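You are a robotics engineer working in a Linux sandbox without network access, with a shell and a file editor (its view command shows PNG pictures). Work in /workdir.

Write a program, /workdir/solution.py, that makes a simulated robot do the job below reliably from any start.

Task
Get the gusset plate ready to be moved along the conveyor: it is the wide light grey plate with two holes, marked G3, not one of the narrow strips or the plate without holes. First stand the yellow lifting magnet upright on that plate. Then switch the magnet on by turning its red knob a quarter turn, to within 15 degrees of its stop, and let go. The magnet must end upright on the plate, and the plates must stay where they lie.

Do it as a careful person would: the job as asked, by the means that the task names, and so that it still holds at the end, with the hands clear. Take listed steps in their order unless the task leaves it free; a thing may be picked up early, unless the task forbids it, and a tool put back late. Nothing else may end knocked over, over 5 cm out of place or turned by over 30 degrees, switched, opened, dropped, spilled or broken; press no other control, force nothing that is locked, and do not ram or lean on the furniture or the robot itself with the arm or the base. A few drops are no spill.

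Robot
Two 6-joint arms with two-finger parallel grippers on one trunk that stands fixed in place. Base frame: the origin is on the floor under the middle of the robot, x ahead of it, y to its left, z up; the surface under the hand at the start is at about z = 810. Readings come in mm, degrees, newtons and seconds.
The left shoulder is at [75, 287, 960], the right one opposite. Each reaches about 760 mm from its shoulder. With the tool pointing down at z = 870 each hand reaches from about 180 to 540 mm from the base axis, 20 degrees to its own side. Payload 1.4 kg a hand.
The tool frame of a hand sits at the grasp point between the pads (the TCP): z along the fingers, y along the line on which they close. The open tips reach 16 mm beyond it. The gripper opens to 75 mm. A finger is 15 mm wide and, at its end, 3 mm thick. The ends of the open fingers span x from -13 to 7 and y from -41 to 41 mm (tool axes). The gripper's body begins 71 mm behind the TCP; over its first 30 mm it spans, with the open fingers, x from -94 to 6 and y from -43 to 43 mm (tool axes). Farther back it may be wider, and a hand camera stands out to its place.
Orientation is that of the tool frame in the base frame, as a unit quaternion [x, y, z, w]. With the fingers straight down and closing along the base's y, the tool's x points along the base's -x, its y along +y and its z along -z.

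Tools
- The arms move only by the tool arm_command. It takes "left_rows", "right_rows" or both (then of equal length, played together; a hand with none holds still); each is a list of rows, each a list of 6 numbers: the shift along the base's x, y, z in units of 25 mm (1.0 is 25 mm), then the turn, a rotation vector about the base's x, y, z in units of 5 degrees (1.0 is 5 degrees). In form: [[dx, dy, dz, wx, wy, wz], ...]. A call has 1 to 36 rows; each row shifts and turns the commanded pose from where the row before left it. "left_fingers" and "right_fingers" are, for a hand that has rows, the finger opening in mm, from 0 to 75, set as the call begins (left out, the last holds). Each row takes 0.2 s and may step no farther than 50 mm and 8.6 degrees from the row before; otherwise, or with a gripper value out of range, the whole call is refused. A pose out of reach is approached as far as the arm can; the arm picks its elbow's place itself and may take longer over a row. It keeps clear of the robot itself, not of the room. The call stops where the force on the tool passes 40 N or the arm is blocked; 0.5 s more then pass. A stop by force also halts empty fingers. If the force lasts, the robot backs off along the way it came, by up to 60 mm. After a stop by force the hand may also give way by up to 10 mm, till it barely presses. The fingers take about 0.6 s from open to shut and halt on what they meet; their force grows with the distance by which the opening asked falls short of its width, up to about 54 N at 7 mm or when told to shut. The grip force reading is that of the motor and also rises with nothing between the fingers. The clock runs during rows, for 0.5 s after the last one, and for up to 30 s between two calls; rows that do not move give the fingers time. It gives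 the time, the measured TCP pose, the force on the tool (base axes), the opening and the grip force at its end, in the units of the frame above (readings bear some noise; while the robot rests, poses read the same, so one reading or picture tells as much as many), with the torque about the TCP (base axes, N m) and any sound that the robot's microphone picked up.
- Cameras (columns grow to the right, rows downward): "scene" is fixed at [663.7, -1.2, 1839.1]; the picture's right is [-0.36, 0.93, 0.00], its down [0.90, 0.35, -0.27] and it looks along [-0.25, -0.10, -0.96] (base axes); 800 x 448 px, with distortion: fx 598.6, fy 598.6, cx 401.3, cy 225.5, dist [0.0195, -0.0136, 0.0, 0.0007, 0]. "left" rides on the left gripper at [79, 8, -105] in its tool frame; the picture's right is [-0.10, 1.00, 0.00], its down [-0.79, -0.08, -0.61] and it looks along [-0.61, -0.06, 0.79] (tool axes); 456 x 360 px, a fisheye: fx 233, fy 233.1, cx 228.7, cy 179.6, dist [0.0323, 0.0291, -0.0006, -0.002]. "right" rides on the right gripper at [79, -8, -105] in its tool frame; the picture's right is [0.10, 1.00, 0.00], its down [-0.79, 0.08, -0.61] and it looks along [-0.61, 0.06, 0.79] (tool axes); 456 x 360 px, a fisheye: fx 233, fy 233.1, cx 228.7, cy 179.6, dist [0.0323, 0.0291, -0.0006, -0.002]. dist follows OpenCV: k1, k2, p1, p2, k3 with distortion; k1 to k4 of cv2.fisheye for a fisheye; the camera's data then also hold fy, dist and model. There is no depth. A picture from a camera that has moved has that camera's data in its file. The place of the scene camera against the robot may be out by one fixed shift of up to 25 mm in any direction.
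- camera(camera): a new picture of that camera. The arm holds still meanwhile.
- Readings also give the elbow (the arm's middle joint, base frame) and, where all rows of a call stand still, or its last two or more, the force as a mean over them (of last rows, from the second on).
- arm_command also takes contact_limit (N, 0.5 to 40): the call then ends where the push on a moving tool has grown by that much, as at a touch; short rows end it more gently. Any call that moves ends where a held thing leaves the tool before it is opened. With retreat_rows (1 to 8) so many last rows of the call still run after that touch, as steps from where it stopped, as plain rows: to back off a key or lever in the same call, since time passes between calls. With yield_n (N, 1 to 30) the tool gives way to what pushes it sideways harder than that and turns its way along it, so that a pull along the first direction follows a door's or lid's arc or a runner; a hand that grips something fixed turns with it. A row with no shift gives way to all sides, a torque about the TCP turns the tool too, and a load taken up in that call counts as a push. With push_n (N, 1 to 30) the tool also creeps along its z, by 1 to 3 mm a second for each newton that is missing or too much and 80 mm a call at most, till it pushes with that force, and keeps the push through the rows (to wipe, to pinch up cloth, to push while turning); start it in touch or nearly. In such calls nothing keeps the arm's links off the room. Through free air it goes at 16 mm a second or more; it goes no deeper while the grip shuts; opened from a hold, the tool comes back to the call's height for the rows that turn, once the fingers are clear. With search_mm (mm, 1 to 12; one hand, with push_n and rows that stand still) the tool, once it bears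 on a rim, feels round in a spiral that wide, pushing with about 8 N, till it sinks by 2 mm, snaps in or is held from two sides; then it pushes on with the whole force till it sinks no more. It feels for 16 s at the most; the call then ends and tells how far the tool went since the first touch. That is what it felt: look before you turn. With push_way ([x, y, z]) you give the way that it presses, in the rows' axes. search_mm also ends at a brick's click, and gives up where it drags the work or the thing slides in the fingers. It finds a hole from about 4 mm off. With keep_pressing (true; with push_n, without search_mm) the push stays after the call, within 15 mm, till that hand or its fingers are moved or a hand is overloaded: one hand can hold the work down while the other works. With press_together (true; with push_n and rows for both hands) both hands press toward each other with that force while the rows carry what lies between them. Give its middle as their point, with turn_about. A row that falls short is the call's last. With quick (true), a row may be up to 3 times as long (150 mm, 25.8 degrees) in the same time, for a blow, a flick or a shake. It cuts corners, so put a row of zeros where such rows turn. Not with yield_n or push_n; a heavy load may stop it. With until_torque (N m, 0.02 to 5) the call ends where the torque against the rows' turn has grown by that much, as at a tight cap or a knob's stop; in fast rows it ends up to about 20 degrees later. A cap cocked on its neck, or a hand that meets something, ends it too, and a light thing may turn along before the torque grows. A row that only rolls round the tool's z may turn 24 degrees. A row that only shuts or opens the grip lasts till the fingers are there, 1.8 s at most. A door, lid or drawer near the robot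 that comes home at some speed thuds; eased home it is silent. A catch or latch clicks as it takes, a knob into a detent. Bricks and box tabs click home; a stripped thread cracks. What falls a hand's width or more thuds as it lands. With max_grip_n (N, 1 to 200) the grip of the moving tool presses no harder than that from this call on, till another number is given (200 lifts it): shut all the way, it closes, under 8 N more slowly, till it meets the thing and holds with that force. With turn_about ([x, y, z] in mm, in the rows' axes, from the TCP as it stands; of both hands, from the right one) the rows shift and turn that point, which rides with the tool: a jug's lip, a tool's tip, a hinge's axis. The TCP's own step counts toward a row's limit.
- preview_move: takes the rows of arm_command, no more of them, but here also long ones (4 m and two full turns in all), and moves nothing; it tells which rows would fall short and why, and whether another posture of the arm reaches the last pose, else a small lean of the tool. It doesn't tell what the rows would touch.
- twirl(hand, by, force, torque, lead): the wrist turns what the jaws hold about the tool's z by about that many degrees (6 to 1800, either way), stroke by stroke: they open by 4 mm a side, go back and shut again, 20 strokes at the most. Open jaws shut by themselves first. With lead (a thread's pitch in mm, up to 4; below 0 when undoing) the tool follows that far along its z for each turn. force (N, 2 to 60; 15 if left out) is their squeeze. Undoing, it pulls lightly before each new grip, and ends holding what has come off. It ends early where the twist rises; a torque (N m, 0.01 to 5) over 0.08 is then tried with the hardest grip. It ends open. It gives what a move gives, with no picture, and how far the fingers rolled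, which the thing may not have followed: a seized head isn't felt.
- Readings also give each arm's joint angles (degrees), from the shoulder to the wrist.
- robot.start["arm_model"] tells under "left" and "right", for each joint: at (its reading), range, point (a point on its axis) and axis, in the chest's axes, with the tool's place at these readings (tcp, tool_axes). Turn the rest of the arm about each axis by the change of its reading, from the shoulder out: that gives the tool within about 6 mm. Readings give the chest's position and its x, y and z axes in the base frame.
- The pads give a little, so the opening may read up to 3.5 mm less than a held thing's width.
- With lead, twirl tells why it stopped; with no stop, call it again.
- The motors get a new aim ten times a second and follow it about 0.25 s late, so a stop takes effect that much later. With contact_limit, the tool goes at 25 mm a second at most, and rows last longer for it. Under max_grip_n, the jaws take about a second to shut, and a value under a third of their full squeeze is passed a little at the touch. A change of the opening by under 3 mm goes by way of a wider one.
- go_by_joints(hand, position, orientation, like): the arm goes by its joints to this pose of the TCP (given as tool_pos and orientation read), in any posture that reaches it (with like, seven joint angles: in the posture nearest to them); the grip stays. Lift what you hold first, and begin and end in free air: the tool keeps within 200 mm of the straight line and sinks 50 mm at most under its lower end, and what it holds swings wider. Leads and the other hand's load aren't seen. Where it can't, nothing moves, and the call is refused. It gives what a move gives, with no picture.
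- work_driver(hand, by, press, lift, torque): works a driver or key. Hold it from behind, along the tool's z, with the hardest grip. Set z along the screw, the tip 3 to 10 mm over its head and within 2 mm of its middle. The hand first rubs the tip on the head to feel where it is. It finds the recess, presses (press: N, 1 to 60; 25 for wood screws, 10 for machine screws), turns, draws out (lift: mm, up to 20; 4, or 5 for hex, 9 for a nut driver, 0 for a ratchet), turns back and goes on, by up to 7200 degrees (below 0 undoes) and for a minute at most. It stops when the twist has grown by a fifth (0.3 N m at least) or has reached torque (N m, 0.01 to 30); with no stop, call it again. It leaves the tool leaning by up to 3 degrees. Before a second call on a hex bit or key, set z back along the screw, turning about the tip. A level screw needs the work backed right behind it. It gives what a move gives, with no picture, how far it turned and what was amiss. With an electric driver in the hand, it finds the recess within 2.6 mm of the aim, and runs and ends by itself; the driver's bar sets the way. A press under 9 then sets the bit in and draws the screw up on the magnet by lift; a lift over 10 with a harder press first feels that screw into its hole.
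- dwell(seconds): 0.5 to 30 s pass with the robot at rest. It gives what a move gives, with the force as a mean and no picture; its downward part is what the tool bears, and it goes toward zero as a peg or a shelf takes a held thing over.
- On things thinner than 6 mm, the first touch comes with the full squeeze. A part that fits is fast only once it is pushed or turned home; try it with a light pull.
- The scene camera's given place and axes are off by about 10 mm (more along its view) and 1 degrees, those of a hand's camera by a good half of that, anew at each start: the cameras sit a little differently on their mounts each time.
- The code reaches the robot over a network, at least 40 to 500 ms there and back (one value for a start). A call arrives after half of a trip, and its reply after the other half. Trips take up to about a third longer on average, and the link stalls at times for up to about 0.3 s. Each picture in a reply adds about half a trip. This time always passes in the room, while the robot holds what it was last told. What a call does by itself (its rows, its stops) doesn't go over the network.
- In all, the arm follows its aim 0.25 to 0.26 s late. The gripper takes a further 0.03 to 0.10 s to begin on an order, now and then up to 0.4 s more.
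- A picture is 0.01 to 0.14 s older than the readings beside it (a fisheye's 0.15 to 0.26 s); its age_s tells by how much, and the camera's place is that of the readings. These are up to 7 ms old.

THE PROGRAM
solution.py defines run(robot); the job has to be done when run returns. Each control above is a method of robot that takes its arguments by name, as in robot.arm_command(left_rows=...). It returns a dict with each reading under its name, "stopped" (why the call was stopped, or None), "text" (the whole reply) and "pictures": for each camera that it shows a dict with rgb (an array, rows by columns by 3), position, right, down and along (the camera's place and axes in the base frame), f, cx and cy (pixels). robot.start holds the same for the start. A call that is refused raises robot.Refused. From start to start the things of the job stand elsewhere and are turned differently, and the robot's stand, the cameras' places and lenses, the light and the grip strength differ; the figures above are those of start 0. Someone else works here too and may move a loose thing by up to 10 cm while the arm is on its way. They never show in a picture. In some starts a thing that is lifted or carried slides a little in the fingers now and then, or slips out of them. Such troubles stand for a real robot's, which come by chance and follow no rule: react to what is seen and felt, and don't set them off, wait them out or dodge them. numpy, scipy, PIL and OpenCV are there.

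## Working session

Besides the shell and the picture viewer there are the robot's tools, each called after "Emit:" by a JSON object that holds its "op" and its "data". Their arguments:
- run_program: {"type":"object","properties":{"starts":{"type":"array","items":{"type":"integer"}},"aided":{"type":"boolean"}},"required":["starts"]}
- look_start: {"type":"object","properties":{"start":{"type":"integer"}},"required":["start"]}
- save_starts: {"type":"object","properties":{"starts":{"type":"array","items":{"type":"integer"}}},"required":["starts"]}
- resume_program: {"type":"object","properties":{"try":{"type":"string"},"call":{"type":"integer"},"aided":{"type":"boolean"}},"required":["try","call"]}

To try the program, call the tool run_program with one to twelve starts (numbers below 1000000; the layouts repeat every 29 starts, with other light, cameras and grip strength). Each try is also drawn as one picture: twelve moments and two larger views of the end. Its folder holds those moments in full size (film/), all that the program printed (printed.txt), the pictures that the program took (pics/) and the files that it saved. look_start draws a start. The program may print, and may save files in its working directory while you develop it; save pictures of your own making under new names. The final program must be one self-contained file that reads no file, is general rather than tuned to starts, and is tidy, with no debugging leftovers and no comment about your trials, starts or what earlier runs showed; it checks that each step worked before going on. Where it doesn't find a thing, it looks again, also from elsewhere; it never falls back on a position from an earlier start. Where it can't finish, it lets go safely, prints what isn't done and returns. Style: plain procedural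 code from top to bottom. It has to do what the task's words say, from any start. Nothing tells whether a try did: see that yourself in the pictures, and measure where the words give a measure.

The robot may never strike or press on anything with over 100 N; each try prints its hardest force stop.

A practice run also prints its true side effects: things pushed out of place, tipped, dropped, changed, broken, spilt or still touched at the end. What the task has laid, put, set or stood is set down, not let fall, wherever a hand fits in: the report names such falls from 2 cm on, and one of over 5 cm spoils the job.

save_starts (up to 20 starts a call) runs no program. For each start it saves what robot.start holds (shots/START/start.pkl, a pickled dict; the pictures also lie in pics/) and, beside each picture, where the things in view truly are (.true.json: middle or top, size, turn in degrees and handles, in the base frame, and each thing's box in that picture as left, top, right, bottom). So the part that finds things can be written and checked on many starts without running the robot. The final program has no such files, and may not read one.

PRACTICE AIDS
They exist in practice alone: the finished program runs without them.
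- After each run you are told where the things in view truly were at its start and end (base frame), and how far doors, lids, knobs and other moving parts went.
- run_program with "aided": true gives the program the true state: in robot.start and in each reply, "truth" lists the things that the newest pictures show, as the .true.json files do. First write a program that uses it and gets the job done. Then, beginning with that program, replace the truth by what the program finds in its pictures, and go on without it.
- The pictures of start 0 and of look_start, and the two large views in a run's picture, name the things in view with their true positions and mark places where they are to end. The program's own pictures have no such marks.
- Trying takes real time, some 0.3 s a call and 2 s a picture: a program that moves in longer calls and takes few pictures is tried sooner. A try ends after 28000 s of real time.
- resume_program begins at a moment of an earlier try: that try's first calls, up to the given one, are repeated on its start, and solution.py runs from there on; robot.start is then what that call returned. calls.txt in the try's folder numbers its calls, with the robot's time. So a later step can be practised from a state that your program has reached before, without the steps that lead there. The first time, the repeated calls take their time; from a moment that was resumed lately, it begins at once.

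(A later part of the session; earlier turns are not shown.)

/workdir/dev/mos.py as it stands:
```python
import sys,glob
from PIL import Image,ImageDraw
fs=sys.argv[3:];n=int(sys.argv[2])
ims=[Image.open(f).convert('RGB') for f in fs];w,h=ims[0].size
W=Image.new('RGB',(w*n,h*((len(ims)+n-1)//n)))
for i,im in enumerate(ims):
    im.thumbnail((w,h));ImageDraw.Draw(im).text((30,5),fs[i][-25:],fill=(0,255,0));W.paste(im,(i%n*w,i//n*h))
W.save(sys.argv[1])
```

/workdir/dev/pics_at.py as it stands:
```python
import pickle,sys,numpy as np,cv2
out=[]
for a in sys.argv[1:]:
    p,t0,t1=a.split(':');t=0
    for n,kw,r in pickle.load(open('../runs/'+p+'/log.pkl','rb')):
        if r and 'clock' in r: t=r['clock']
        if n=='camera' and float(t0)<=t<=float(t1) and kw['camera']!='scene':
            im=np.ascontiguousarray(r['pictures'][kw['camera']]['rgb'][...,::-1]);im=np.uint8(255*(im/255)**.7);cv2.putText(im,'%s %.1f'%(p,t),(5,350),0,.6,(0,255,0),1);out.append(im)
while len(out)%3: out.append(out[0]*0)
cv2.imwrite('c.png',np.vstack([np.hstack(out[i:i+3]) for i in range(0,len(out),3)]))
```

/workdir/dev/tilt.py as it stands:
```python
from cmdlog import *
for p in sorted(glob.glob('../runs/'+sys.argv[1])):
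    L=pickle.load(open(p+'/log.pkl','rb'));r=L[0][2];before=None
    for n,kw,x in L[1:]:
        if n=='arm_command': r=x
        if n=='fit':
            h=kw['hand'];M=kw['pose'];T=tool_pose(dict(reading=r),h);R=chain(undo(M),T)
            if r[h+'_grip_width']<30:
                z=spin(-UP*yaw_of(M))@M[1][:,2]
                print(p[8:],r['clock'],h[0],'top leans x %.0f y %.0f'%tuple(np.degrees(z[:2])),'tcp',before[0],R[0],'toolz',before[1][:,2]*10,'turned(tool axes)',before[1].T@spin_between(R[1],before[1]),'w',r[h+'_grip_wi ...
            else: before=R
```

Emit:
{"op": "run_program", "data": {"starts": [4,6,7,8,9,10,11,13,14,15,18,19], "aided": true}}

```text
start 4: the program ran to its end; ended at 196 s after 117 calls; force stops 0; side effects: none; picture: runs/010_start4/film.png
truly, at the start (base frame, mm): lifting magnet middle [419.0, 94.0, 883.0], turned -112.0 degrees; two-hole gusset plate middle [509.0, -248.0, 823.0], turned 3.0 degrees; magnet knob middle [364.0, 116.0, 853.0], turned to 0.0 degrees (shut 0.0, open 90.0); narrow bright flat bar middle [624.0, 286.0, 823.0], turned 126.0 degrees
truly, at the end (base frame, mm): lifting magnet middle [534.0, -236.0, 889.0], turned -75.0 degrees; two-hole gusset plate middle [509.0, -248.0, 823.0], turned 3.0 degrees; magnet knob middle [477.0, -251.0, 859.0], turned to 90.0 degrees (shut 0.0, open 90.0); narrow bright flat bar middle [624.0, 286.0, 823.0], turned 126.0 degrees
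truly, parts that move: magnet knob turns from 0 (shut) to 90 (open) degrees: 0 at the start, 0 to 90 on the way, 90 at the end
The magnet slipped out of the fingers; looking for it again.
The magnet slipped out of the fingers; looking for it again.
Done: the magnet stands on plate G3 and is switched on.

start 6: the program ran to its end; ended at 136 s after 78 calls; force stops 0; side effects: none; picture: runs/010_start6/film.png
truly, at the start (base frame, mm): lifting magnet middle [425.0, 121.0, 883.0], turned 166.0 degrees; two-hole gusset plate middle [586.0, -192.0, 823.0], turned -108.0 degrees; magnet knob middle [439.0, 178.0, 853.0], turned to -0.0 degrees (shut 0.0, open 90.0); narrow bright flat bar middle [624.0, 336.0, 823.0], turned 126.0 degrees
truly, at the end (base frame, mm): lifting magnet middle [588.0, -210.0, 889.0], turned -75.0 degrees; two-hole gusset plate middle [586.0, -192.0, 823.0], turned -108.0 degrees; magnet knob middle [532.0, -225.0, 859.0], turned to 90.0 degrees (shut 0.0, open 90.0); narrow bright flat bar middle [624.0, 336.0, 823.0], turned 126.0 degrees
truly, parts that move: magnet knob turns from 0 (shut) to 90 (open) degrees: -0 at the start, -0 to 90 on the way, 90 at the end
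Done: the magnet stands on plate G3 and is switched on.

start 7: the program ran to its end; ended at 117 s after 69 calls; force stops 0; side effects: none; picture: runs/010_start7/film.png
truly, at the start (base frame, mm): lifting magnet middle [360.0, 42.0, 883.0], turned -139.0 degrees; two-hole gusset plate middle [526.0, -269.0, 823.0], turned 111.0 degrees; magnet knob middle [322.0, 86.0, 853.0], turned to 0.0 degrees (shut 0.0, open 90.0); narrow bright flat bar middle [574.0, 286.0, 823.0], turned 126.0 degrees
truly, at the end (base frame, mm): lifting magnet middle [528.0, -265.0, 889.0], turned -72.0 degrees; two-hole gusset plate middle [526.0, -269.0, 823.0], turned 111.0 degrees; magnet knob middle [473.0, -282.0, 859.0], turned to 90.0 degrees (shut 0.0, open 90.0); narrow bright flat bar middle [574.0, 286.0, 823.0], turned 126.0 degrees
truly, parts that move: magnet knob turns from 0 (shut) to 90 (open) degrees: 0 at the start, 0 to 90 on the way, 90 at the end
Done: the magnet stands on plate G3 and is switched on.

start 8: the program ran to its end; ended at 157 s after 93 calls; force stops 0; side effects: none; picture: runs/010_start8/film.png
truly, at the start (base frame, mm): lifting magnet middle [432.0, 124.0, 883.0], turned -132.0 degrees; two-hole gusset plate middle [630.0, -157.0, 823.0], turned -90.0 degrees; magnet knob middle [389.0, 163.0, 853.0], turned to -0.0 degrees (shut 0.0, open 90.0); narrow bright flat bar middle [624.0, 336.0, 823.0], turned 126.0 degrees
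truly, at the end (base frame, mm): lifting magnet middle [621.0, -128.0, 889.0], turned -89.0 degrees; two-hole gusset plate middle [630.0, -157.0, 823.0], turned -90.0 degrees; magnet knob middle [562.0, -129.0, 859.0], turned to 90.0 degrees (shut 0.0, open 90.0); narrow bright flat bar middle [624.0, 336.0, 823.0], turned 126.0 degrees
truly, parts that move: magnet knob turns from 0 (shut) to 90 (open) degrees: -0 at the start, -0 to 90 on the way, 90 at the end
Done: the magnet stands on plate G3 and is switched on.

start 9: the program ran to its end; ended at 145 s after 82 calls; force stops 0; side effects: none; picture: runs/010_start9/film.png
truly, at the start (base frame, mm): lifting magnet middle [465.0, 177.0, 883.0], turned -147.0 degrees; two-hole gusset plate middle [564.0, -273.0, 823.0], turned -67.0 degrees; magnet knob middle [433.0, 225.0, 853.0], turned to 0.0 degrees (shut 0.0, open 90.0); narrow bright flat bar middle [624.0, 336.0, 823.0], turned 126.0 degrees
truly, at the end (base frame, mm): lifting magnet middle [556.0, -263.0, 889.0], turned -77.0 degrees; two-hole gusset plate middle [564.0, -273.0, 823.0], turned -67.0 degrees; magnet knob middle [499.0, -276.0, 859.0], turned to 90.0 degrees (shut 0.0, open 90.0); narrow bright flat bar middle [624.0, 336.0, 823.0], turned 126.0 degrees
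truly, parts that move: magnet knob turns from 0 (shut) to 90 (open) degrees: 0 at the start, 0 to 90 on the way, 90 at the end
Done: the magnet stands on plate G3 and is switched on.

start 10: the program ran to its end; ended at 133 s after 71 calls; force stops 0; side effects: none; picture: runs/010_start10/film.png
truly, at the start (base frame, mm): lifting magnet middle [480.0, 39.0, 883.0], turned 180.0 degrees; two-hole gusset plate middle [630.0, -246.0, 823.0], turned -69.0 degrees; magnet knob middle [480.0, 98.0, 853.0], turned to -0.0 degrees (shut 0.0, open 90.0)
truly, at the end (base frame, mm): lifting magnet middle [633.0, -244.0, 889.0], turned -106.0 degrees; two-hole gusset plate middle [630.0, -246.0, 823.0], turned -69.0 degrees; magnet knob middle [577.0, -228.0, 859.0], turned to 90.0 degrees (shut 0.0, open 90.0)
truly, parts that move: magnet knob turns from 0 (shut) to 90 (open) degrees: -0 at the start, -0 to 90 on the way, 90 at the end
Done: the magnet stands on plate G3 and is switched on.

start 11: the program ran to its end; ended at 144 s after 97 calls; force stops 0; side effects: none; picture: runs/010_start11/film.png
truly, at the start (base frame, mm): lifting magnet middle [545.0, 134.0, 883.0], turned -130.0 degrees; two-hole gusset plate middle [556.0, -223.0, 823.0], turned 128.0 degrees; magnet knob middle [501.0, 171.0, 853.0], turned to -0.0 degrees (shut 0.0, open 90.0); narrow bright flat bar middle [624.0, 336.0, 823.0], turned 126.0 degrees
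truly, at the end (base frame, mm): lifting magnet middle [557.0, -210.0, 889.0], turned -120.0 degrees; two-hole gusset plate middle [556.0, -223.0, 823.0], turned 128.0 degrees; magnet knob middle [506.0, -181.0, 859.0], turned to 90.0 degrees (shut 0.0, open 90.0); narrow bright flat bar middle [624.0, 336.0, 823.0], turned 126.0 degrees
truly, parts that move: magnet knob turns from 0 (shut) to 90 (open) degrees: -0 at the start, -0 to 90 on the way, 90 at the end
Done: the magnet stands on plate G3 and is switched on.

start 13: the program ran to its end; ended at 169 s after 89 calls; force stops 0; side effects: none; picture: runs/010_start13/film.png
truly, at the start (base frame, mm): lifting magnet middle [473.0, 207.0, 883.0], turned -158.0 degrees; two-hole gusset plate middle [598.0, -233.0, 823.0], turned 128.0 degrees; magnet knob middle [451.0, 261.0, 853.0], turned to -0.0 degrees (shut 0.0, open 90.0)
truly, at the end (base frame, mm): lifting magnet middle [609.0, -235.0, 889.0], turned -59.0 degrees; two-hole gusset plate middle [598.0, -233.0, 823.0], turned 127.0 degrees; magnet knob middle [559.0, -265.0, 859.0], turned to 90.0 degrees (shut 0.0, open 90.0)
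truly, parts that move: magnet knob turns from 0 (shut) to 90 (open) degrees: -0 at the start, -0 to 90 on the way, 90 at the end
Done: the magnet stands on plate G3 and is switched on.

start 14: the program ran to its end; ended at 178 s after 102 calls; force stops 0; side effects: none; picture: runs/010_start14/film.png
truly, at the start (base frame, mm): lifting magnet middle [432.0, 187.0, 883.0], turned -138.0 degrees; two-hole gusset plate middle [521.0, -204.0, 823.0], turned -86.0 degrees; magnet knob middle [393.0, 230.0, 853.0], turned to -0.0 degrees (shut 0.0, open 90.0); narrow bright flat bar middle [624.0, 336.0, 823.0], turned 126.0 degrees
truly, at the end (base frame, mm): lifting magnet middle [522.0, -194.0, 889.0], turned -76.0 degrees; two-hole gusset plate middle [521.0, -204.0, 823.0], turned -86.0 degrees; magnet knob middle [465.0, -209.0, 859.0], turned to 90.0 degrees (shut 0.0, open 90.0); narrow bright flat bar middle [624.0, 336.0, 823.0], turned 126.0 degrees
truly, parts that move: magnet knob turns from 0 (shut) to 90 (open) degrees: -0 at the start, -0 to 90 on the way, 90 at the end
Done: the magnet stands on plate G3 and is switched on.

start 15: the program ran to its end; ended at 221 s after 127 calls; force stops 0; side effects: none; picture: runs/010_start15/film.png
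truly, at the start (base frame, mm): lifting magnet middle [367.0, 129.0, 883.0], turned 129.0 degrees; two-hole gusset plate middle [580.0, -159.0, 823.0], turned -91.0 degrees; magnet knob middle [412.0, 165.0, 853.0], turned to 0.0 degrees (shut 0.0, open 90.0); narrow bright flat bar middle [574.0, 286.0, 823.0], turned 126.0 degrees
truly, at the end (base frame, mm): lifting magnet middle [581.0, -134.0, 889.0], turned -43.0 degrees; two-hole gusset plate middle [580.0, -159.0, 823.0], turned -91.0 degrees; magnet knob middle [541.0, -177.0, 859.0], turned to 90.0 degrees (shut 0.0, open 90.0); narrow bright flat bar middle [574.0, 286.0, 823.0], turned 126.0 degrees
truly, parts that move: magnet knob turns from 0 (shut) to 90 (open) degrees: 0 at the start, 0 to 90 on the way, 90 at the end
The magnet slipped out of the fingers; looking for it again.
The magnet slipped out of the fingers; looking for it again.
Done: the magnet stands on plate G3 and is switched on.

start 18: the program ran to its end; ended at 180 s after 87 calls; force stops 0; side effects: none; picture: runs/010_start18/film.png
truly, at the start (base frame, mm): lifting magnet middle [431.0, 149.0, 883.0], turned -164.0 degrees; two-hole gusset plate middle [541.0, -285.0, 823.0], turned 144.0 degrees; magnet knob middle [415.0, 206.0, 853.0], turned to -0.0 degrees (shut 0.0, open 90.0); narrow bright flat bar middle [574.0, 286.0, 823.0], turned 126.0 degrees
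truly, at the end (base frame, mm): lifting magnet middle [545.0, -271.0, 889.0], turned -88.0 degrees; two-hole gusset plate middle [541.0, -285.0, 823.0], turned 144.0 degrees; magnet knob middle [487.0, -274.0, 859.0], turned to 90.0 degrees (shut 0.0, open 90.0); narrow bright flat bar middle [574.0, 286.0, 823.0], turned 126.0 degrees
truly, parts that move: magnet knob turns from 0 (shut) to 90 (open) degrees: -0 at the start, -0 to 90 on the way, 90 at the end
The magnet slipped out of the fingers; looking for it again.
Done: the magnet stands on plate G3 and is switched on.

start 19: the program ran to its end; ended at 153 s after 98 calls; force stops 0; side effects: none; picture: runs/010_start19/film.png
truly, at the start (base frame, mm): lifting magnet middle [480.0, 65.0, 883.0], turned 161.0 degrees; two-hole gusset plate middle [559.0, -180.0, 823.0], turned -171.0 degrees; magnet knob middle [499.0, 121.0, 853.0], turned to -0.0 degrees (shut 0.0, open 90.0); narrow bright flat bar middle [624.0, 336.0, 823.0], turned 126.0 degrees
truly, at the end (base frame, mm): lifting magnet middle [554.0, -180.0, 889.0], turned -73.0 degrees; two-hole gusset plate middle [559.0, -180.0, 823.0], turned -171.0 degrees; magnet knob middle [498.0, -197.0, 859.0], turned to 90.0 degrees (shut 0.0, open 90.0); narrow bright flat bar middle [624.0, 336.0, 823.0], turned 126.0 degrees
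truly, parts that move: magnet knob turns from 0 (shut) to 90 (open) degrees: -0 at the start, -0 to 90 on the way, 90 at the end
Done: the magnet stands on plate G3 and is switched on.
```

```bash
cd /workdir/dev; python rep.py 010 | cut -c1-150; python tilt.py '010*' | cut -c1-150
```

```text
== 010_start4
     7.0 plan right (180, 56, -26) [410. 99.7 820. ] 158 -> [ 505.8 -249.9 826. ] 180
    19.8 plan right (180, 56, -26) [417. 130.1 820. ] 158 -> [ 513. -219.2 826. ] 195
    40.9 !! stopped in row 17 (right hand): the held thing left the tool; the commanded pose is now the measured one ['stopped in row 17 (right hand):
    48.0 plan right (180, 65, -26) [448.5 70.3 820. ] 147 -> [ 513.1 -219.2 826. ] 180
  MOVED  54.7  [419.  94. 883.] [449.  35. 883.] tilt 0 tcp in M [ 95.7 3.2 172.9] 
    66.7 !! stopped in row 17 (right hand): the held thing left the tool; the commanded pose is now the measured one ['stopped in row 17 (right hand):
    73.6 plan right (180, 56, -26) [473.8 27.1 820. ] 149 -> [ 513.1 -219.3 826. ] 195
  MOVED  80.2  [449.  35. 883.] [473.  -8. 883.] tilt 0 tcp in M [104.1 -3. 171.4] 
  MOVED  96.5  [473.  -8. 883.] [ 516. -219.  891.] tilt 5 tcp in M [ 7.8 -1.2 110.9] 
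   103.1 plan right (180, 56, 0) [ 517.7 -185.8 826. ] -165 -> [ 512.8 -218.5 826. ] 195
  MOVED 107.8  [ 516. -219.  891.] [ 515. -216.  889.] tilt 0 tcp in M [ 93.5 -21.4 178.5] 
   surveys 7 maxfit 0.041
== 010_start6
     8.3 plate score 0.63 [ 574.8 -211.3 251.4 0.3]
     8.3 plan left (180, 65, -13) [415.5 107.8 820. ] 76 -> [450. 80. 820.] 165
  MOVED  31.3  [425. 121. 883.] [478.  91. 884.] tilt 3 tcp in M [ 8. -2.3 106.7] 
    40.0 plate score 0.63 [ 574.9 -211.3 251.4 0.2]
    40.0 plan right (180, 48, -13) [468.9 78.8 820. ] 165 -> [ 574.9 -211.3 826. ] 195
  MOVED  46.7  [478.  91. 884.] [479.  93. 883.] tilt 0 tcp in M [116.1 15.2 192.4] 
    70.3 plate score 0.60 [ 575. -211.3 251.4 0.3]
    81.6 plate score 0.60 [ 591.3 -187. 251.4 0.5]
   135.8 plate score 0.60 [ 590.9 -187.2 251.4 0.4]
   surveys 5 maxfit 0.018
== 010_start7
     6.9 plan left (180, 56, 0) [375.4 56.5 820. ] 131 -> [420. 20. 820.] 180
    36.8 plan right (180, 56, 0) [409.3 8.5 820. ] 179 -> [ 543. -260. 826.] 195
   surveys 4 maxfit 0.037
== 010_start8
     7.8 plan left (180, 32, 26) [406.1 142. 820. ] 137 -> [ 593.3 -137.5 826. ] 165
    18.7 plan left (180, 56, 0) [453.2 121.7 820. ] 137 -> [480. 110. 820.] 195
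    47.0 plan right (180, 40, 0) [487.9 106.6 820. ] -161 -> [ 640.3 -157.9 826. ] 210
    59.0 plan right (180, 40, 0) [466.8 136.9 820. ] -161 -> [ 619.5 -127.4 826. ] 180
  MOVED  84.7  [467. 110. 883.] [ 620. -128.  889.] tilt 1 tcp in M [ 6.6 1.7 111. ] 
   surveys 6 maxfit 0.02
== 010_start9
     8.1 plan left (180, 56, 0) [446.2 162.9 820. ] 123 -> [450. 110. 820.] 195
  MOVED  30.0  [465. 177. 883.] [484. 116. 885.] tilt 3 tcp in M [ 5.7 -0.2 108. ] 
    38.6 plan right (180, 48, 0) [461.7 100.1 820. ] -164 -> [ 535.7 -293.6 826. ] 180
  MOVED  45.6  [484. 116. 885.] [483. 116. 883.] tilt 0 tcp in M [130.2 15.2 184. ] 
    51.1 plan right (180, 40, 0) [485.2 134.1 820. ] -164 -> [ 559.4 -259.7 826. ] 195
   surveys 5 maxfit 0.023
== 010_start10
     6.9 plan left (180, 48, -13) [472.9 63.5 820. ] 90 -> [480. 20. 820.] 180
    20.8 plan left (180, 56, -13) [463.7 30.5 820. ] 90 -> [480. 20. 820.] 165
    50.4 plan right (180, 56, -13) [453.7 2. 820. ] 166 -> [ 614.9 -258.2 826. ] 165
  BADFIT 101.3 look [ 639.6 -239.3 887.9] yaw 167 tilt 2 knob 32 fit 0.069 tcp in M [69.6 0.7 35.4] | true [633.0, -244.0, 889.0]
  BADFIT 122.5 look [ 640.4 -243.5 888.1] yaw 164 tilt 2 knob 90 fit 0.063 tcp in M [72.6 0.4 34.6] | true [633.0, -244.0, 889.0]
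   surveys 5 maxfit 0.069
== 010_start11
     7.5 plan left (180, 56, 0) [547.2 119.7 820. ] 140 -> [480. 80. 820.] 195
  MOVED  28.3  [545. 134. 883.] [487.  82. 885.] tilt 3 tcp in M [ 4.9 -0.5 108.3] 
    36.1 plan right (180, 48, 0) [488.9 67.7 820. ] -166 -> [ 558.5 -237.4 826. ] 150
  BADFIT 102.7 look [ 559.1 -213.2 888. ] yaw 149 tilt 0 knob 61 fit 0.071 tcp in M [78.1 -1.8 31.7] | true [556.0, -209.0, 889.0
  BADFIT 104.9 look [ 560.5 -211.7 887.2] yaw 149 tilt 2 knob 63 fit 0.075 tcp in M [76.3 1.3 33.4] | true [556.0, -209.0, 889.0]
   109.0 !! stopped in row 4 (right hand): the held thing left the tool; the commanded pose is now the measured one ['stopped in row 4 (right hand): t
  BADFIT 118.6 look [ 560.9 -210.4 888.1] yaw 149 tilt 1 knob 58 fit 0.068 tcp in M [77.2 2.7 33.5] | true [557.0, -209.0, 889.0]
  BADFIT 125.1 look [ 559.2 -210.3 889.1] yaw 149 tilt 0 knob 57 fit 0.066 tcp in M [77.2 2.1 30.7] | true [557.0, -209.0, 889.0]
   surveys 4 maxfit 0.075
== 010_start13
     8.1 plan left (180, 48, 0) [453. 215.5 820. ] 114 -> [480. 80. 820.] 195
    20.3 plan left (180, 48, 0) [478.5 198.7 820. ] 114 -> [510. 50. 820.] 195
    52.7 plan right (180, 48, 0) [513.6 34.1 820. ] -164 -> [ 610.9 -253.4 826. ] 210
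   118.1 !! stopped in row 4 (right hand): the held thing left the tool; the commanded pose is now the measured one ['stopped in row 4 (right hand): t
   surveys 6 maxfit 0.032
== 010_start14
     8.2 plan left (180, 56, 0) [462.6 214.3 820. ] 132 -> [480. 80. 820.] 195
    19.2 plan left (180, 56, 0) [441.3 179.9 820. ] 132 -> [450. 110. 820.] 195
  MOVED  40.5  [432. 187. 883.] [453. 115. 883.] tilt 1 tcp in M [ 7. -0.6 106. ] 
    48.4 plan right (180, 48, 0) [461.5 104.9 820. ] -166 -> [ 531.3 -230.8 826. ] 195
    60.9 plan right (180, 48, -13) [457.5 147. 820. ] -166 -> [ 527.3 -188.6 826. ] 195
  MOVED  93.2  [453. 116. 883.] [ 522. -196.  890.] tilt 1 tcp in M [ 5. -1. 110.9] 
   150.4 !! stopped in row 5 (right hand): the held thing left the tool; the commanded pose is now the measured one ['stopped in row 5 (right hand): t
  BADFIT 166.7 look [ 524.1 -188. 908. ] yaw -162 tilt 3 knob 92 fit 0.070 tcp in M [75.5 -3.8 36.2] | true [522.0, -194.0, 889.0
   surveys 6 maxfit 0.07
== 010_start15
     7.8 plate score 0.61 [ 573.3 -163.9 268.7 0.1]
     7.8 plan left (0, 56, -13) [355.5 126.9 820. ] 39 -> [390. 20. 820.] 285
    21.1 plate score 0.61 [ 596.8 -141.3 269.1 0.5]
    21.1 plan left (0, 56, -13) [378.6 150.2 820. ] 39 -> [420. 110. 820.] 300
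    54.6 plate score 0.61 [ 596.9 -141.2 269.1 0.5]
    54.6 plan right (180, 56, 26) [427.5 131.4 820. ] -59 -> [ 596.9 -141.2 826. ] 225
    80.0 !! stopped in row 11 (right hand): the held thing left the tool; the commanded pose is now the measured one ['stopped in row 11 (right hand):
    89.3 plate score 0.61 [ 596.9 -141.4 269.1 0.6]
    89.3 plan right (180, 56, 26) [417.1 128.5 820. ] -59 -> [ 596.9 -141.4 826. ] 225
  MOVED  98.0  [415. 111. 883.] [405. 108. 883.] tilt 0 tcp in M [ 98.9 4.2 177.9] 
   112.5 !! stopped in row 18 (right hand): the held thing left the tool; the commanded pose is now the measured one ['stopped in row 18 (right hand):
   121.0 plate score 0.61 [ 596.9 -141.2 269.1 0.5]
   121.0 plan right (180, 65, 26) [450.2 89.4 820. ] -57 -> [ 596.9 -141.2 826. ] 225
  MOVED 129.9  [405. 108. 883.] [437.  70. 883.] tilt 0 tcp in M [ 91. 0.2 181.8] 
   154.6 plate score 0.61 [ 596.9 -141.5 269.2 0.7]
  BADFIT 200.7 look [ 575.9 -133.6 912.6] yaw -132 tilt 6 knob 58 fit 0.071 tcp in M [66.3 -1.6 39.2] | true [581.0, -135.0, 889.
   220.3 plate score 0.61 [ 597. -141.4 269.1 0.6]
   surveys 7 maxfit 0.071
== 010_start18
     9.1 plan left (180, 56, -13) [428.4 166.7 820. ] 106 -> [420. 140. 820.] 180
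    29.7 !! stopped in row 11 (left hand): the held thing left the tool; the commanded pose is now the measured one ['stopped in row 11 (left hand): t
    38.0 plan left (180, 56, -13) [428.4 165.1 820. ] 107 -> [420. 140. 820.] 180
    73.5 plan right (180, 56, -13) [410. 124.5 820. ] -179 -> [ 540.7 -273.5 826. ] 180
   surveys 5 maxfit 0.018
== 010_start19
     8.1 plan left (180, 56, -26) [494. 53.6 820. ] 71 -> [480. 50. 820.] 165
    39.4 plan right (180, 56, -13) [465.7 30.5 820. ] 168 -> [ 577.2 -196.4 826. ] 180
  MOVED  65.2  [452.  44. 883.] [ 565. -209.  890.] tilt 2 tcp in M [ 6.2 -2.4 106.3] 
    72.6 plan right (180, 56, 0) [ 582.4 -230.2 826. ] -178 -> [ 576.1 -196.4 826. ] 195
  MOVED  77.4  [ 565. -209.  890.] [ 565. -211.  889.] tilt 0 tcp in M [ 90.6 20.8 201.1] 
   surveys 5 maxfit 0.022
010_start10 41.9 l top leans x -3 y -2 tcp [  6.3   0.1 107.3] [  3.9  -3.4 107.9] toolz [-5.3 -2.5 -8.1] turned(tool axes) [-2.2  5.1  2.4] w 15.3 51
010_start10 70.6 r top leans x 1 y -1 tcp [  6.1  -2.7 108.3] [  4.5  -1.8 109.4] toolz [-5.6 -2.  -8.1] turned(tool axes) [ 1.  -0.2 -0.8] w 14.9 50.
010_start11 28.3 l top leans x 2 y -3 tcp [  5.5   1.9 108. ] [  4.9  -0.5 108.3] toolz [-5.2 -0.3 -8.5] turned(tool axes) [-0.1  1.5 -0.1] w 15.3 60.
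010_start11 56.7 r top leans x 0 y 1 tcp [  6.7  -0.9 108.2] [  5.3  -0.2 108.8] toolz [-6.7  0.2 -7.5] turned(tool axes) [ 0.5  0.6 -0.3] w 15.5 59.8
010_start13 42.8 l top leans x 1 y -1 tcp [  4.5  -1.  107.5] [  3.4   0.1 106.8] toolz [-6.5  0.  -7.6] turned(tool axes) [ 0.6  0.8 -0.1] w 15.3 59.
010_start13 77.2 r top leans x 0 y -0 tcp [  6.2   1.6 105. ] [  7.    0.3 103.9] toolz [-6.7  0.  -7.5] turned(tool axes) [ 0.1  0.4 -0.1] w 15.2 59.
010_start14 40.5 l top leans x 1 y -4 tcp [  5.6  -1.6 110.2] [  7.   -0.6 106. ] toolz [-5.1 -0.1 -8.6] turned(tool axes) [ 1.4  2.8 -1.2] w 15.6 52.
010_start14 93.2 r top leans x 4 y 2 tcp [  5.1  -0.6 108.4] [  5.   -1.  110.9] toolz [-6.2 -1.2 -7.7] turned(tool axes) [ 2.2 -1.  -0.4] w 15.7 51.8
010_start15 45.9 l top leans x 2 y -0 tcp [ -7.8  -3.2 107.4] [ -8.5  -3.8 109.3] toolz [ 5.6 -2.3 -7.9] turned(tool axes) [ 2.8  2.4 -2.3] w 15.1 50.
010_start15 147.5 r top leans x 6 y 1 tcp [  5.6   4.2 107.3] [  6.4   4.9 107.1] toolz [-3.3  3.4 -8.8] turned(tool axes) [-5.3 -0.  -0.3] w 14.7 50.
010_start18 63.4 l top leans x -2 y 2 tcp [  7.5  -0.1 106.3] [  8.   -1.7 108.6] toolz [-5.8 -2.2 -7.8] turned(tool axes) [-4.7  2.7  2.5] w 15.1 50.
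010_start18 98.0 r top leans x 2 y 2 tcp [  6.2  -4.4 107.4] [  6.   -1.6 107. ] toolz [-5.5 -1.5 -8.2] turned(tool axes) [ 1.   0.3 -1.2] w 15.6 50.0
010_start19 31.4 l top leans x -3 y 1 tcp [  6.   -0.3 108.4] [  5.5  -4.4 107.7] toolz [-5.4 -4.  -7.4] turned(tool axes) [-3.   6.6  2.3] w 15.0 59.
010_start19 65.2 r top leans x -3 y -2 tcp [  5.8   0.4 107. ] [  6.2  -2.4 106.3] toolz [-5.8 -2.2 -7.9] turned(tool axes) [-0.3  0.7  0.3] w 15.2 59
010_start19 93.4 r top leans x -3 y -0 tcp [  6.7  -2.4 107.3] [  8.4   1.1 103.4] toolz [-6.  -0.2 -8. ] turned(tool axes) [-1.1 -0.1  0.3] w 15.0 59
010_start4 96.5 r top leans x 4 y 4 tcp [  8.6  -4.2 110.4] [  7.8  -1.2 110.9] toolz [-5.4 -2.8 -7.9] turned(tool axes) [ 2.4 -3.4 -1.4] w 15.1 59.3
010_start4 128.4 r top leans x 5 y -0 tcp [  8.8   0.  106.9] [  8.1   0.4 107.4] toolz [-4.7  0.1 -8.8] turned(tool axes) [ 0.7  2.2 -0.1] w 15.3 60.
010_start6 31.3 l top leans x 2 y 1 tcp [  6.3  -4.4 108.4] [  8.   -2.3 106.7] toolz [-4.  -1.6 -9. ] turned(tool axes) [ 1.3  0.5 -0.9] w 14.7 56.7
010_start6 61.5 r top leans x -1 y -1 tcp [  6.3  -1.6 108.5] [ 10.6  -1.8 107.3] toolz [-6.6 -2.  -7.2] turned(tool axes) [-1.9  0.9  0.5] w 15.5 56.
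010_start7 28.0 l top leans x -1 y -0 tcp [  5.1   2.3 106.8] [  1.3  -0.1 108.8] toolz [-5.8 -0.3 -8.2] turned(tool axes) [-1.9  2.   1.8] w 15.1 51.
010_start7 58.0 r top leans x 2 y 1 tcp [  5.3  -1.  109. ] [  5.2   0.8 109. ] toolz [-5.4  0.3 -8.4] turned(tool axes) [ 1.5 -0.7  0.1] w 15.0 50.8
010_start8 39.0 l top leans x 2 y 4 tcp [  4.8  -0.9 107. ] [  1.8   0.4 108.2] toolz [-5.5  0.5 -8.3] turned(tool axes) [ 0.4 -0.2  0.4] w 15.4 60.0
010_start8 84.7 r top leans x 3 y 4 tcp [  6.6   1.5 107.5] [  6.6   1.7 111. ] toolz [-7.4  0.6 -6.7] turned(tool axes) [ 1.5 -0.2 -1.6] w 15.7 59.8
010_start9 30.0 l top leans x 3 y -0 tcp [  4.5  -0.2 108.7] [  5.7  -0.2 108. ] toolz [-5.3 -0.  -8.5] turned(tool axes) [-0.1  0.5  0.5] w 15.1 60.2
010_start9 80.6 r top leans x 2 y -1 tcp [  7.7   1.5 106.3] [  8.    0.4 110.2] toolz [-7.4  0.2 -6.7] turned(tool axes) [ 2.  -0.1 -1.1] w 15.7 59.2
```

```bash
cd /workdir/dev && for x in 11:102:136 13:110:150 14:143:168; do IFS=: read s a b <<< $x; echo == $s; awk -v a=$a -v b=$b '$1>=a && $1<=b' ../runs/010_start$s/dbg.txt | grep -v 'right 2 err'| sed 's/load 0.0 //; s/follow //' | cut -c1-150; done; rm -f c.png d.png; python pics_at.py 010_start11:104:112 010_start13:111:121 010_start10:101:102 010_start15:200:201; python mos.py d.png 2 $(ls ../runs/010_start6/pics/*scene.png | sed -n 2p) $(ls ../runs/010_start15/pics/*scene.png | sed -n 2p)
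```

```text
== 11
102.7 right 5 err [-0.8 -0.4 -1.7] [ 0.1 -0.1 0.7 -0.6 -0.2 0.3] F [-5.3, -4.7, 1.0] w 48.4
102.7 look [ 559.1 -213.2 888. ] yaw 149 tilt 0 knob 61 fit 0.071 tcp in M [78.1 -1.8 31.7] | true [556.0, -209.0, 889.0] 150.0 0 60.9
104.9 look [ 560.5 -211.7 887.2] yaw 149 tilt 2 knob 63 fit 0.075 tcp in M [76.3 1.3 33.4] | true [556.0, -209.0, 889.0] 150.0 0 60.9
107.8 fingers right 0.0 34.0 15.7 [494.8, -172.8, 859.1]
109.0 !! stopped in row 4 (right hand): the held thing left the tool; the commanded pose is now the measured one ['stopped in row 4 (right hand): the 
109.0 right 8 err [-3.1 -1.5 -4.2] [ 4.7 18.8 -28.7 34. -14.5 -0.4] F [-3.3, -2.4, -1.6] w 22.9
110.0 fingers right 48.0 48.5 0.1 [491.5, -173.1, 855.0]
110.0 look [ 559.3 -210.3 888.3] yaw 149 tilt 1 knob 58 fit 0.053 tcp in M [76.8 2.9 28.7] | true [557.0, -209.0, 889.0] 150.0 0 56.9
112.8 right 5 err [1.1 2. 1.7] [ 0.1 0.6 -1.5 1. 0.1 -0.3] F [-6.1, -8.0, 0.3] w 48.5
113.6 fingers right 48.0 48.5 0.1 [473.6, -142.0, 885.5]
114.5 look [ 557.9 -210.5 887. ] yaw 150 tilt 1 knob 57 fit 0.033 tcp in M [110. -21.1 62.9] | true [557.0, -209.0, 889.0] 150.0 0 56.9
116.7 right 5 err [-1. 1. -4.7] [ 0.3 1.1 -0.7 0.7 -0.4 0.6] F [6.8, 7.3, -1.8] w 48.5
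118.6 look [ 560.9 -210.4 888.1] yaw 149 tilt 1 knob 58 fit 0.068 tcp in M [77.2 2.7 33.5] | true [557.0, -209.0, 889.0] 150.0 0 56.9
120.9 look [ 559. -210.8 885.6] yaw 151 tilt 1 knob 58 fit 0.054 tcp in M [75.3 -3.7 39.6] | true [557.0, -209.0, 889.0] 150.0 0 56.9
125.1 look [ 559.2 -210.3 889.1] yaw 149 tilt 0 knob 57 fit 0.066 tcp in M [77.2 2.1 30.7] | true [557.0, -209.0, 889.0] 150.0 0 56.9
128.0 look [ 556.9 -211.3 884.4] yaw 149 tilt 1 knob 58 fit 0.058 tcp in M [74.7 -1.7 38. ] | true [557.0, -209.0, 889.0] 150.0 0 56.9
131.2 fingers right 0.0 22.2 0.0 [492.7, -170.9, 858.6]
133.6 !! None ['heard: click']
133.6 right 9 err [ 2.3 -0.9 -0.6] [-0. 0.5 -0.5 -0.1 -0.5 -0.4] F [4.2, 2.3, -1.1] w 11.8
134.6 fingers right 48.0 48.1 0.1 [494.5, -171.9, 856.9]
134.6 look [ 562.9 -212.2 889.2] yaw 150 tilt 2 knob 90 fit 0.041 tcp in M [78.5 0.2 28.4] | true [557.0, -210.0, 889.0] 150.0 0 90.0
== 13
111.5 right 7 err [ 0.3 -0.4 -0.4] [-0. 0.1 0. -0.1 0.1 -0.3] F [0.0, -0.9, 0.7] w 75.0
111.5 look [ 614.4 -228.1 887.8] yaw -149 tilt 1 knob -0 fit 0.006 tcp in M [102.2 -4.5 64.9] | true [609.0, -236.0, 889.0] -151.0 0 0.0
113.9 right 4 err [ 0.1 -1.1 0.3] [-0.1 -0.2 0.6 -0.9 -0. -0.4] F [-5.2, -0.2, 0.4] w 75.0
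113.9 look [ 612.7 -229.2 889.4] yaw -149 tilt 1 knob -0 fit 0.016 tcp in M [68.8 0.8 34.2] | true [609.0, -236.0, 889.0] -151.0 0 0.0
116.6 fingers right 0.0 60.3 16.4 [556.9, -264.0, 861.1]
118.1 !! stopped in row 4 (right hand): the held thing left the tool; the commanded pose is now the measured one ['stopped in row 4 (right hand): the 
118.1 right 8 err [ 1.4 -4.5 0.4] [ 6.8 -9.9 16. -17.6 -22. -8.4] F [0.1, 0.9, 0.7] w 52.4
119.1 fingers right 58.0 58.5 0.2 [557.7, -267.6, 860.6]
119.1 look [ 613.3 -229.9 889.4] yaw -148 tilt 1 knob -1 fit 0.012 tcp in M [67.5 2.3 35. ] | true [609.0, -235.0, 889.0] -150.0 0 0.1
122.3 look [ 613.1 -230. 890.2] yaw -147 tilt 1 knob -0 fit 0.012 tcp in M [68.8 -0.5 35.4] | true [609.0, -235.0, 889.0] -150.0 0 0.1
125.1 fingers right 0.0 44.9 17.2 [555.3, -266.7, 861.2]
127.6 right 8 err [ 0. -2.2 -0.2] [ 0.2 -0.6 0.6 -0.3 -1.7 -0.3] F [1.7, 0.2, -0.2] w 44.8
129.2 fingers right 58.0 58.1 0.0 [555.3, -268.2, 860.5]
129.2 look [ 612. -231. 890.7] yaw -148 tilt 2 knob 29 fit 0.013 tcp in M [68.7 1.2 34.8] | true [609.0, -235.0, 889.0] -150.0 0 29.4
131.7 right 5 err [-0.5 3. 1.7] [-0.3 0.1 -0.3 0.2 1.9 0.6] F [5.6, 0.3, -1.3] w 58.1
132.9 look [ 612.3 -229.1 890.3] yaw -147 tilt 1 knob 29 fit 0.010 tcp in M [70.7 1.6 35.1] | true [609.0, -235.0, 889.0] -150.0 0 29.4
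135.6 fingers right 0.0 44.0 17.6 [553.3, -268.1, 860.9]
138.1 right 8 err [-0.2 -2.3 -0.8] [ 0. -0.1 -0.2 0.6 -1. -0.6] F [-9.7, 3.7, 0.0] w 44.1
140.2 fingers right 58.0 58.0 0.0 [553.3, -269.9, 860.4]
140.2 look [ 612.1 -231. 891.1] yaw -148 tilt 2 knob 59 fit 0.020 tcp in M [71.5 1.6 34.8] | true [609.0, -235.0, 889.0] -149.0 0 59.9
142.7 right 5 err [-1. 2. -0.4] [ 0. 0.6 -0.7 1. 0.6 0.6] F [0.4, 0.6, -2.4] w 58.0
143.7 fingers right 48.0 48.2 0.1 [536.0, -299.1, 888.9]
147.3 right 14 err [-0.6 1.2 4.7] [-0.1 -0.9 -0.7 1.8 0.8 0.1] F [3.6, -0.6, -0.4] w 48.2
147.3 look [ 615.2 -228.4 888. ] yaw -148 tilt 1 knob 60 fit 0.012 tcp in M [113.7 -19.6 67.7] | true [609.0, -235.0, 889.0] -149.0 0 59.9
149.9 right 5 err [1. 1.2 8.4] [ 0. -1.2 0.3 -0.3 0.2 0.2] F [-4.5, -0.8, 1.7] w 48.2
== 14
144.0 right 5 err [-0.2 1.4 1.2] [ 0.2 -0.2 0.1 -0.3 -0.1 0.1] F [-3.8, -0.6, 1.6] w 48.0
144.0 look [ 518.5 -189.6 908.7] yaw -167 tilt 6 knob 61 fit 0.039 tcp in M [72.4 -5.5 37.4] | true [521.0, -194.0, 889.0] -166.0 0 62.1
146.1 look [ 517.7 -189.4 908.9] yaw -167 tilt 6 knob 62 fit 0.013 tcp in M [73.5 0.1 35.3] | true [521.0, -194.0, 889.0] -166.0 0 62.1
148.8 fingers right 0.0 33.9 19.4 [447.4, -204.8, 872.4]
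150.4 !! stopped in row 5 (right hand): the held thing left the tool; the commanded pose is now the measured one ['stopped in row 5 (right hand): the 
150.4 right 8 err [-0.7 -3.6 -3. ] [ 10.8 3. -0.8 -1. -25.1 -9.4] F [2.1, 1.5, 0.7] w 18.3
151.5 fingers right 48.0 48.1 0.1 [446.3, -206.9, 869.6]
151.5 look [ 519.6 -188.1 910.1] yaw -166 tilt 6 knob 69 fit 0.054 tcp in M [79.2 1.2 30.2] | true [522.0, -194.0, 889.0] -166.0 0 69.0
154.8 right 5 err [3.4 1.5 0.2] [ 0.1 0.8 -0.5 -0.6 -0.3 -0.5] F [5.3, 0.9, 0.0] w 48.1
155.8 fingers right 48.0 48.1 0.1 [413.5, -202.1, 896.7]
156.9 look [ 522.1 -188. 912.5] yaw -166 tilt 5 knob 69 fit 0.007 tcp in M [112.2 -11.8 63.5] | true [522.0, -194.0, 889.0] -166.0 0 69.0
159.4 right 5 err [-2.2 0.4 -0. ] [ 0.1 -0.4 0.2 0.4 0.3 -0.1] F [-3.1, -0.3, 0.4] w 48.1
159.4 look [ 520.8 -190.1 909.1] yaw -167 tilt 5 knob 69 fit 0.022 tcp in M [75.9 -3.1 38. ] | true [522.0, -194.0, 889.0] -166.0 0 69.0
161.3 look [ 519.5 -189.4 908.9] yaw -166 tilt 5 knob 69 fit 0.021 tcp in M [72.9 -0.8 36.3] | true [522.0, -194.0, 889.0] -166.0 0 69.0
163.6 fingers right 0.0 35.8 19.5 [450.5, -204.1, 875.6]
165.5 !! None ['heard: click']
165.5 right 6 err [ 2.3 -4.2 2. ] [-0. -0.2 0.1 -0.5 -1.2 -1.2] F [0.0, 0.5, -0.5] w 35.8
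166.7 fingers right 48.0 47.9 0.1 [452.2, -206.3, 877.6]
166.7 look [ 524.1 -188. 908. ] yaw -162 tilt 3 knob 92 fit 0.070 tcp in M [75.5 -3.8 36.2] | true [522.0, -194.0, 889.0] -166.0 0 90.0
```

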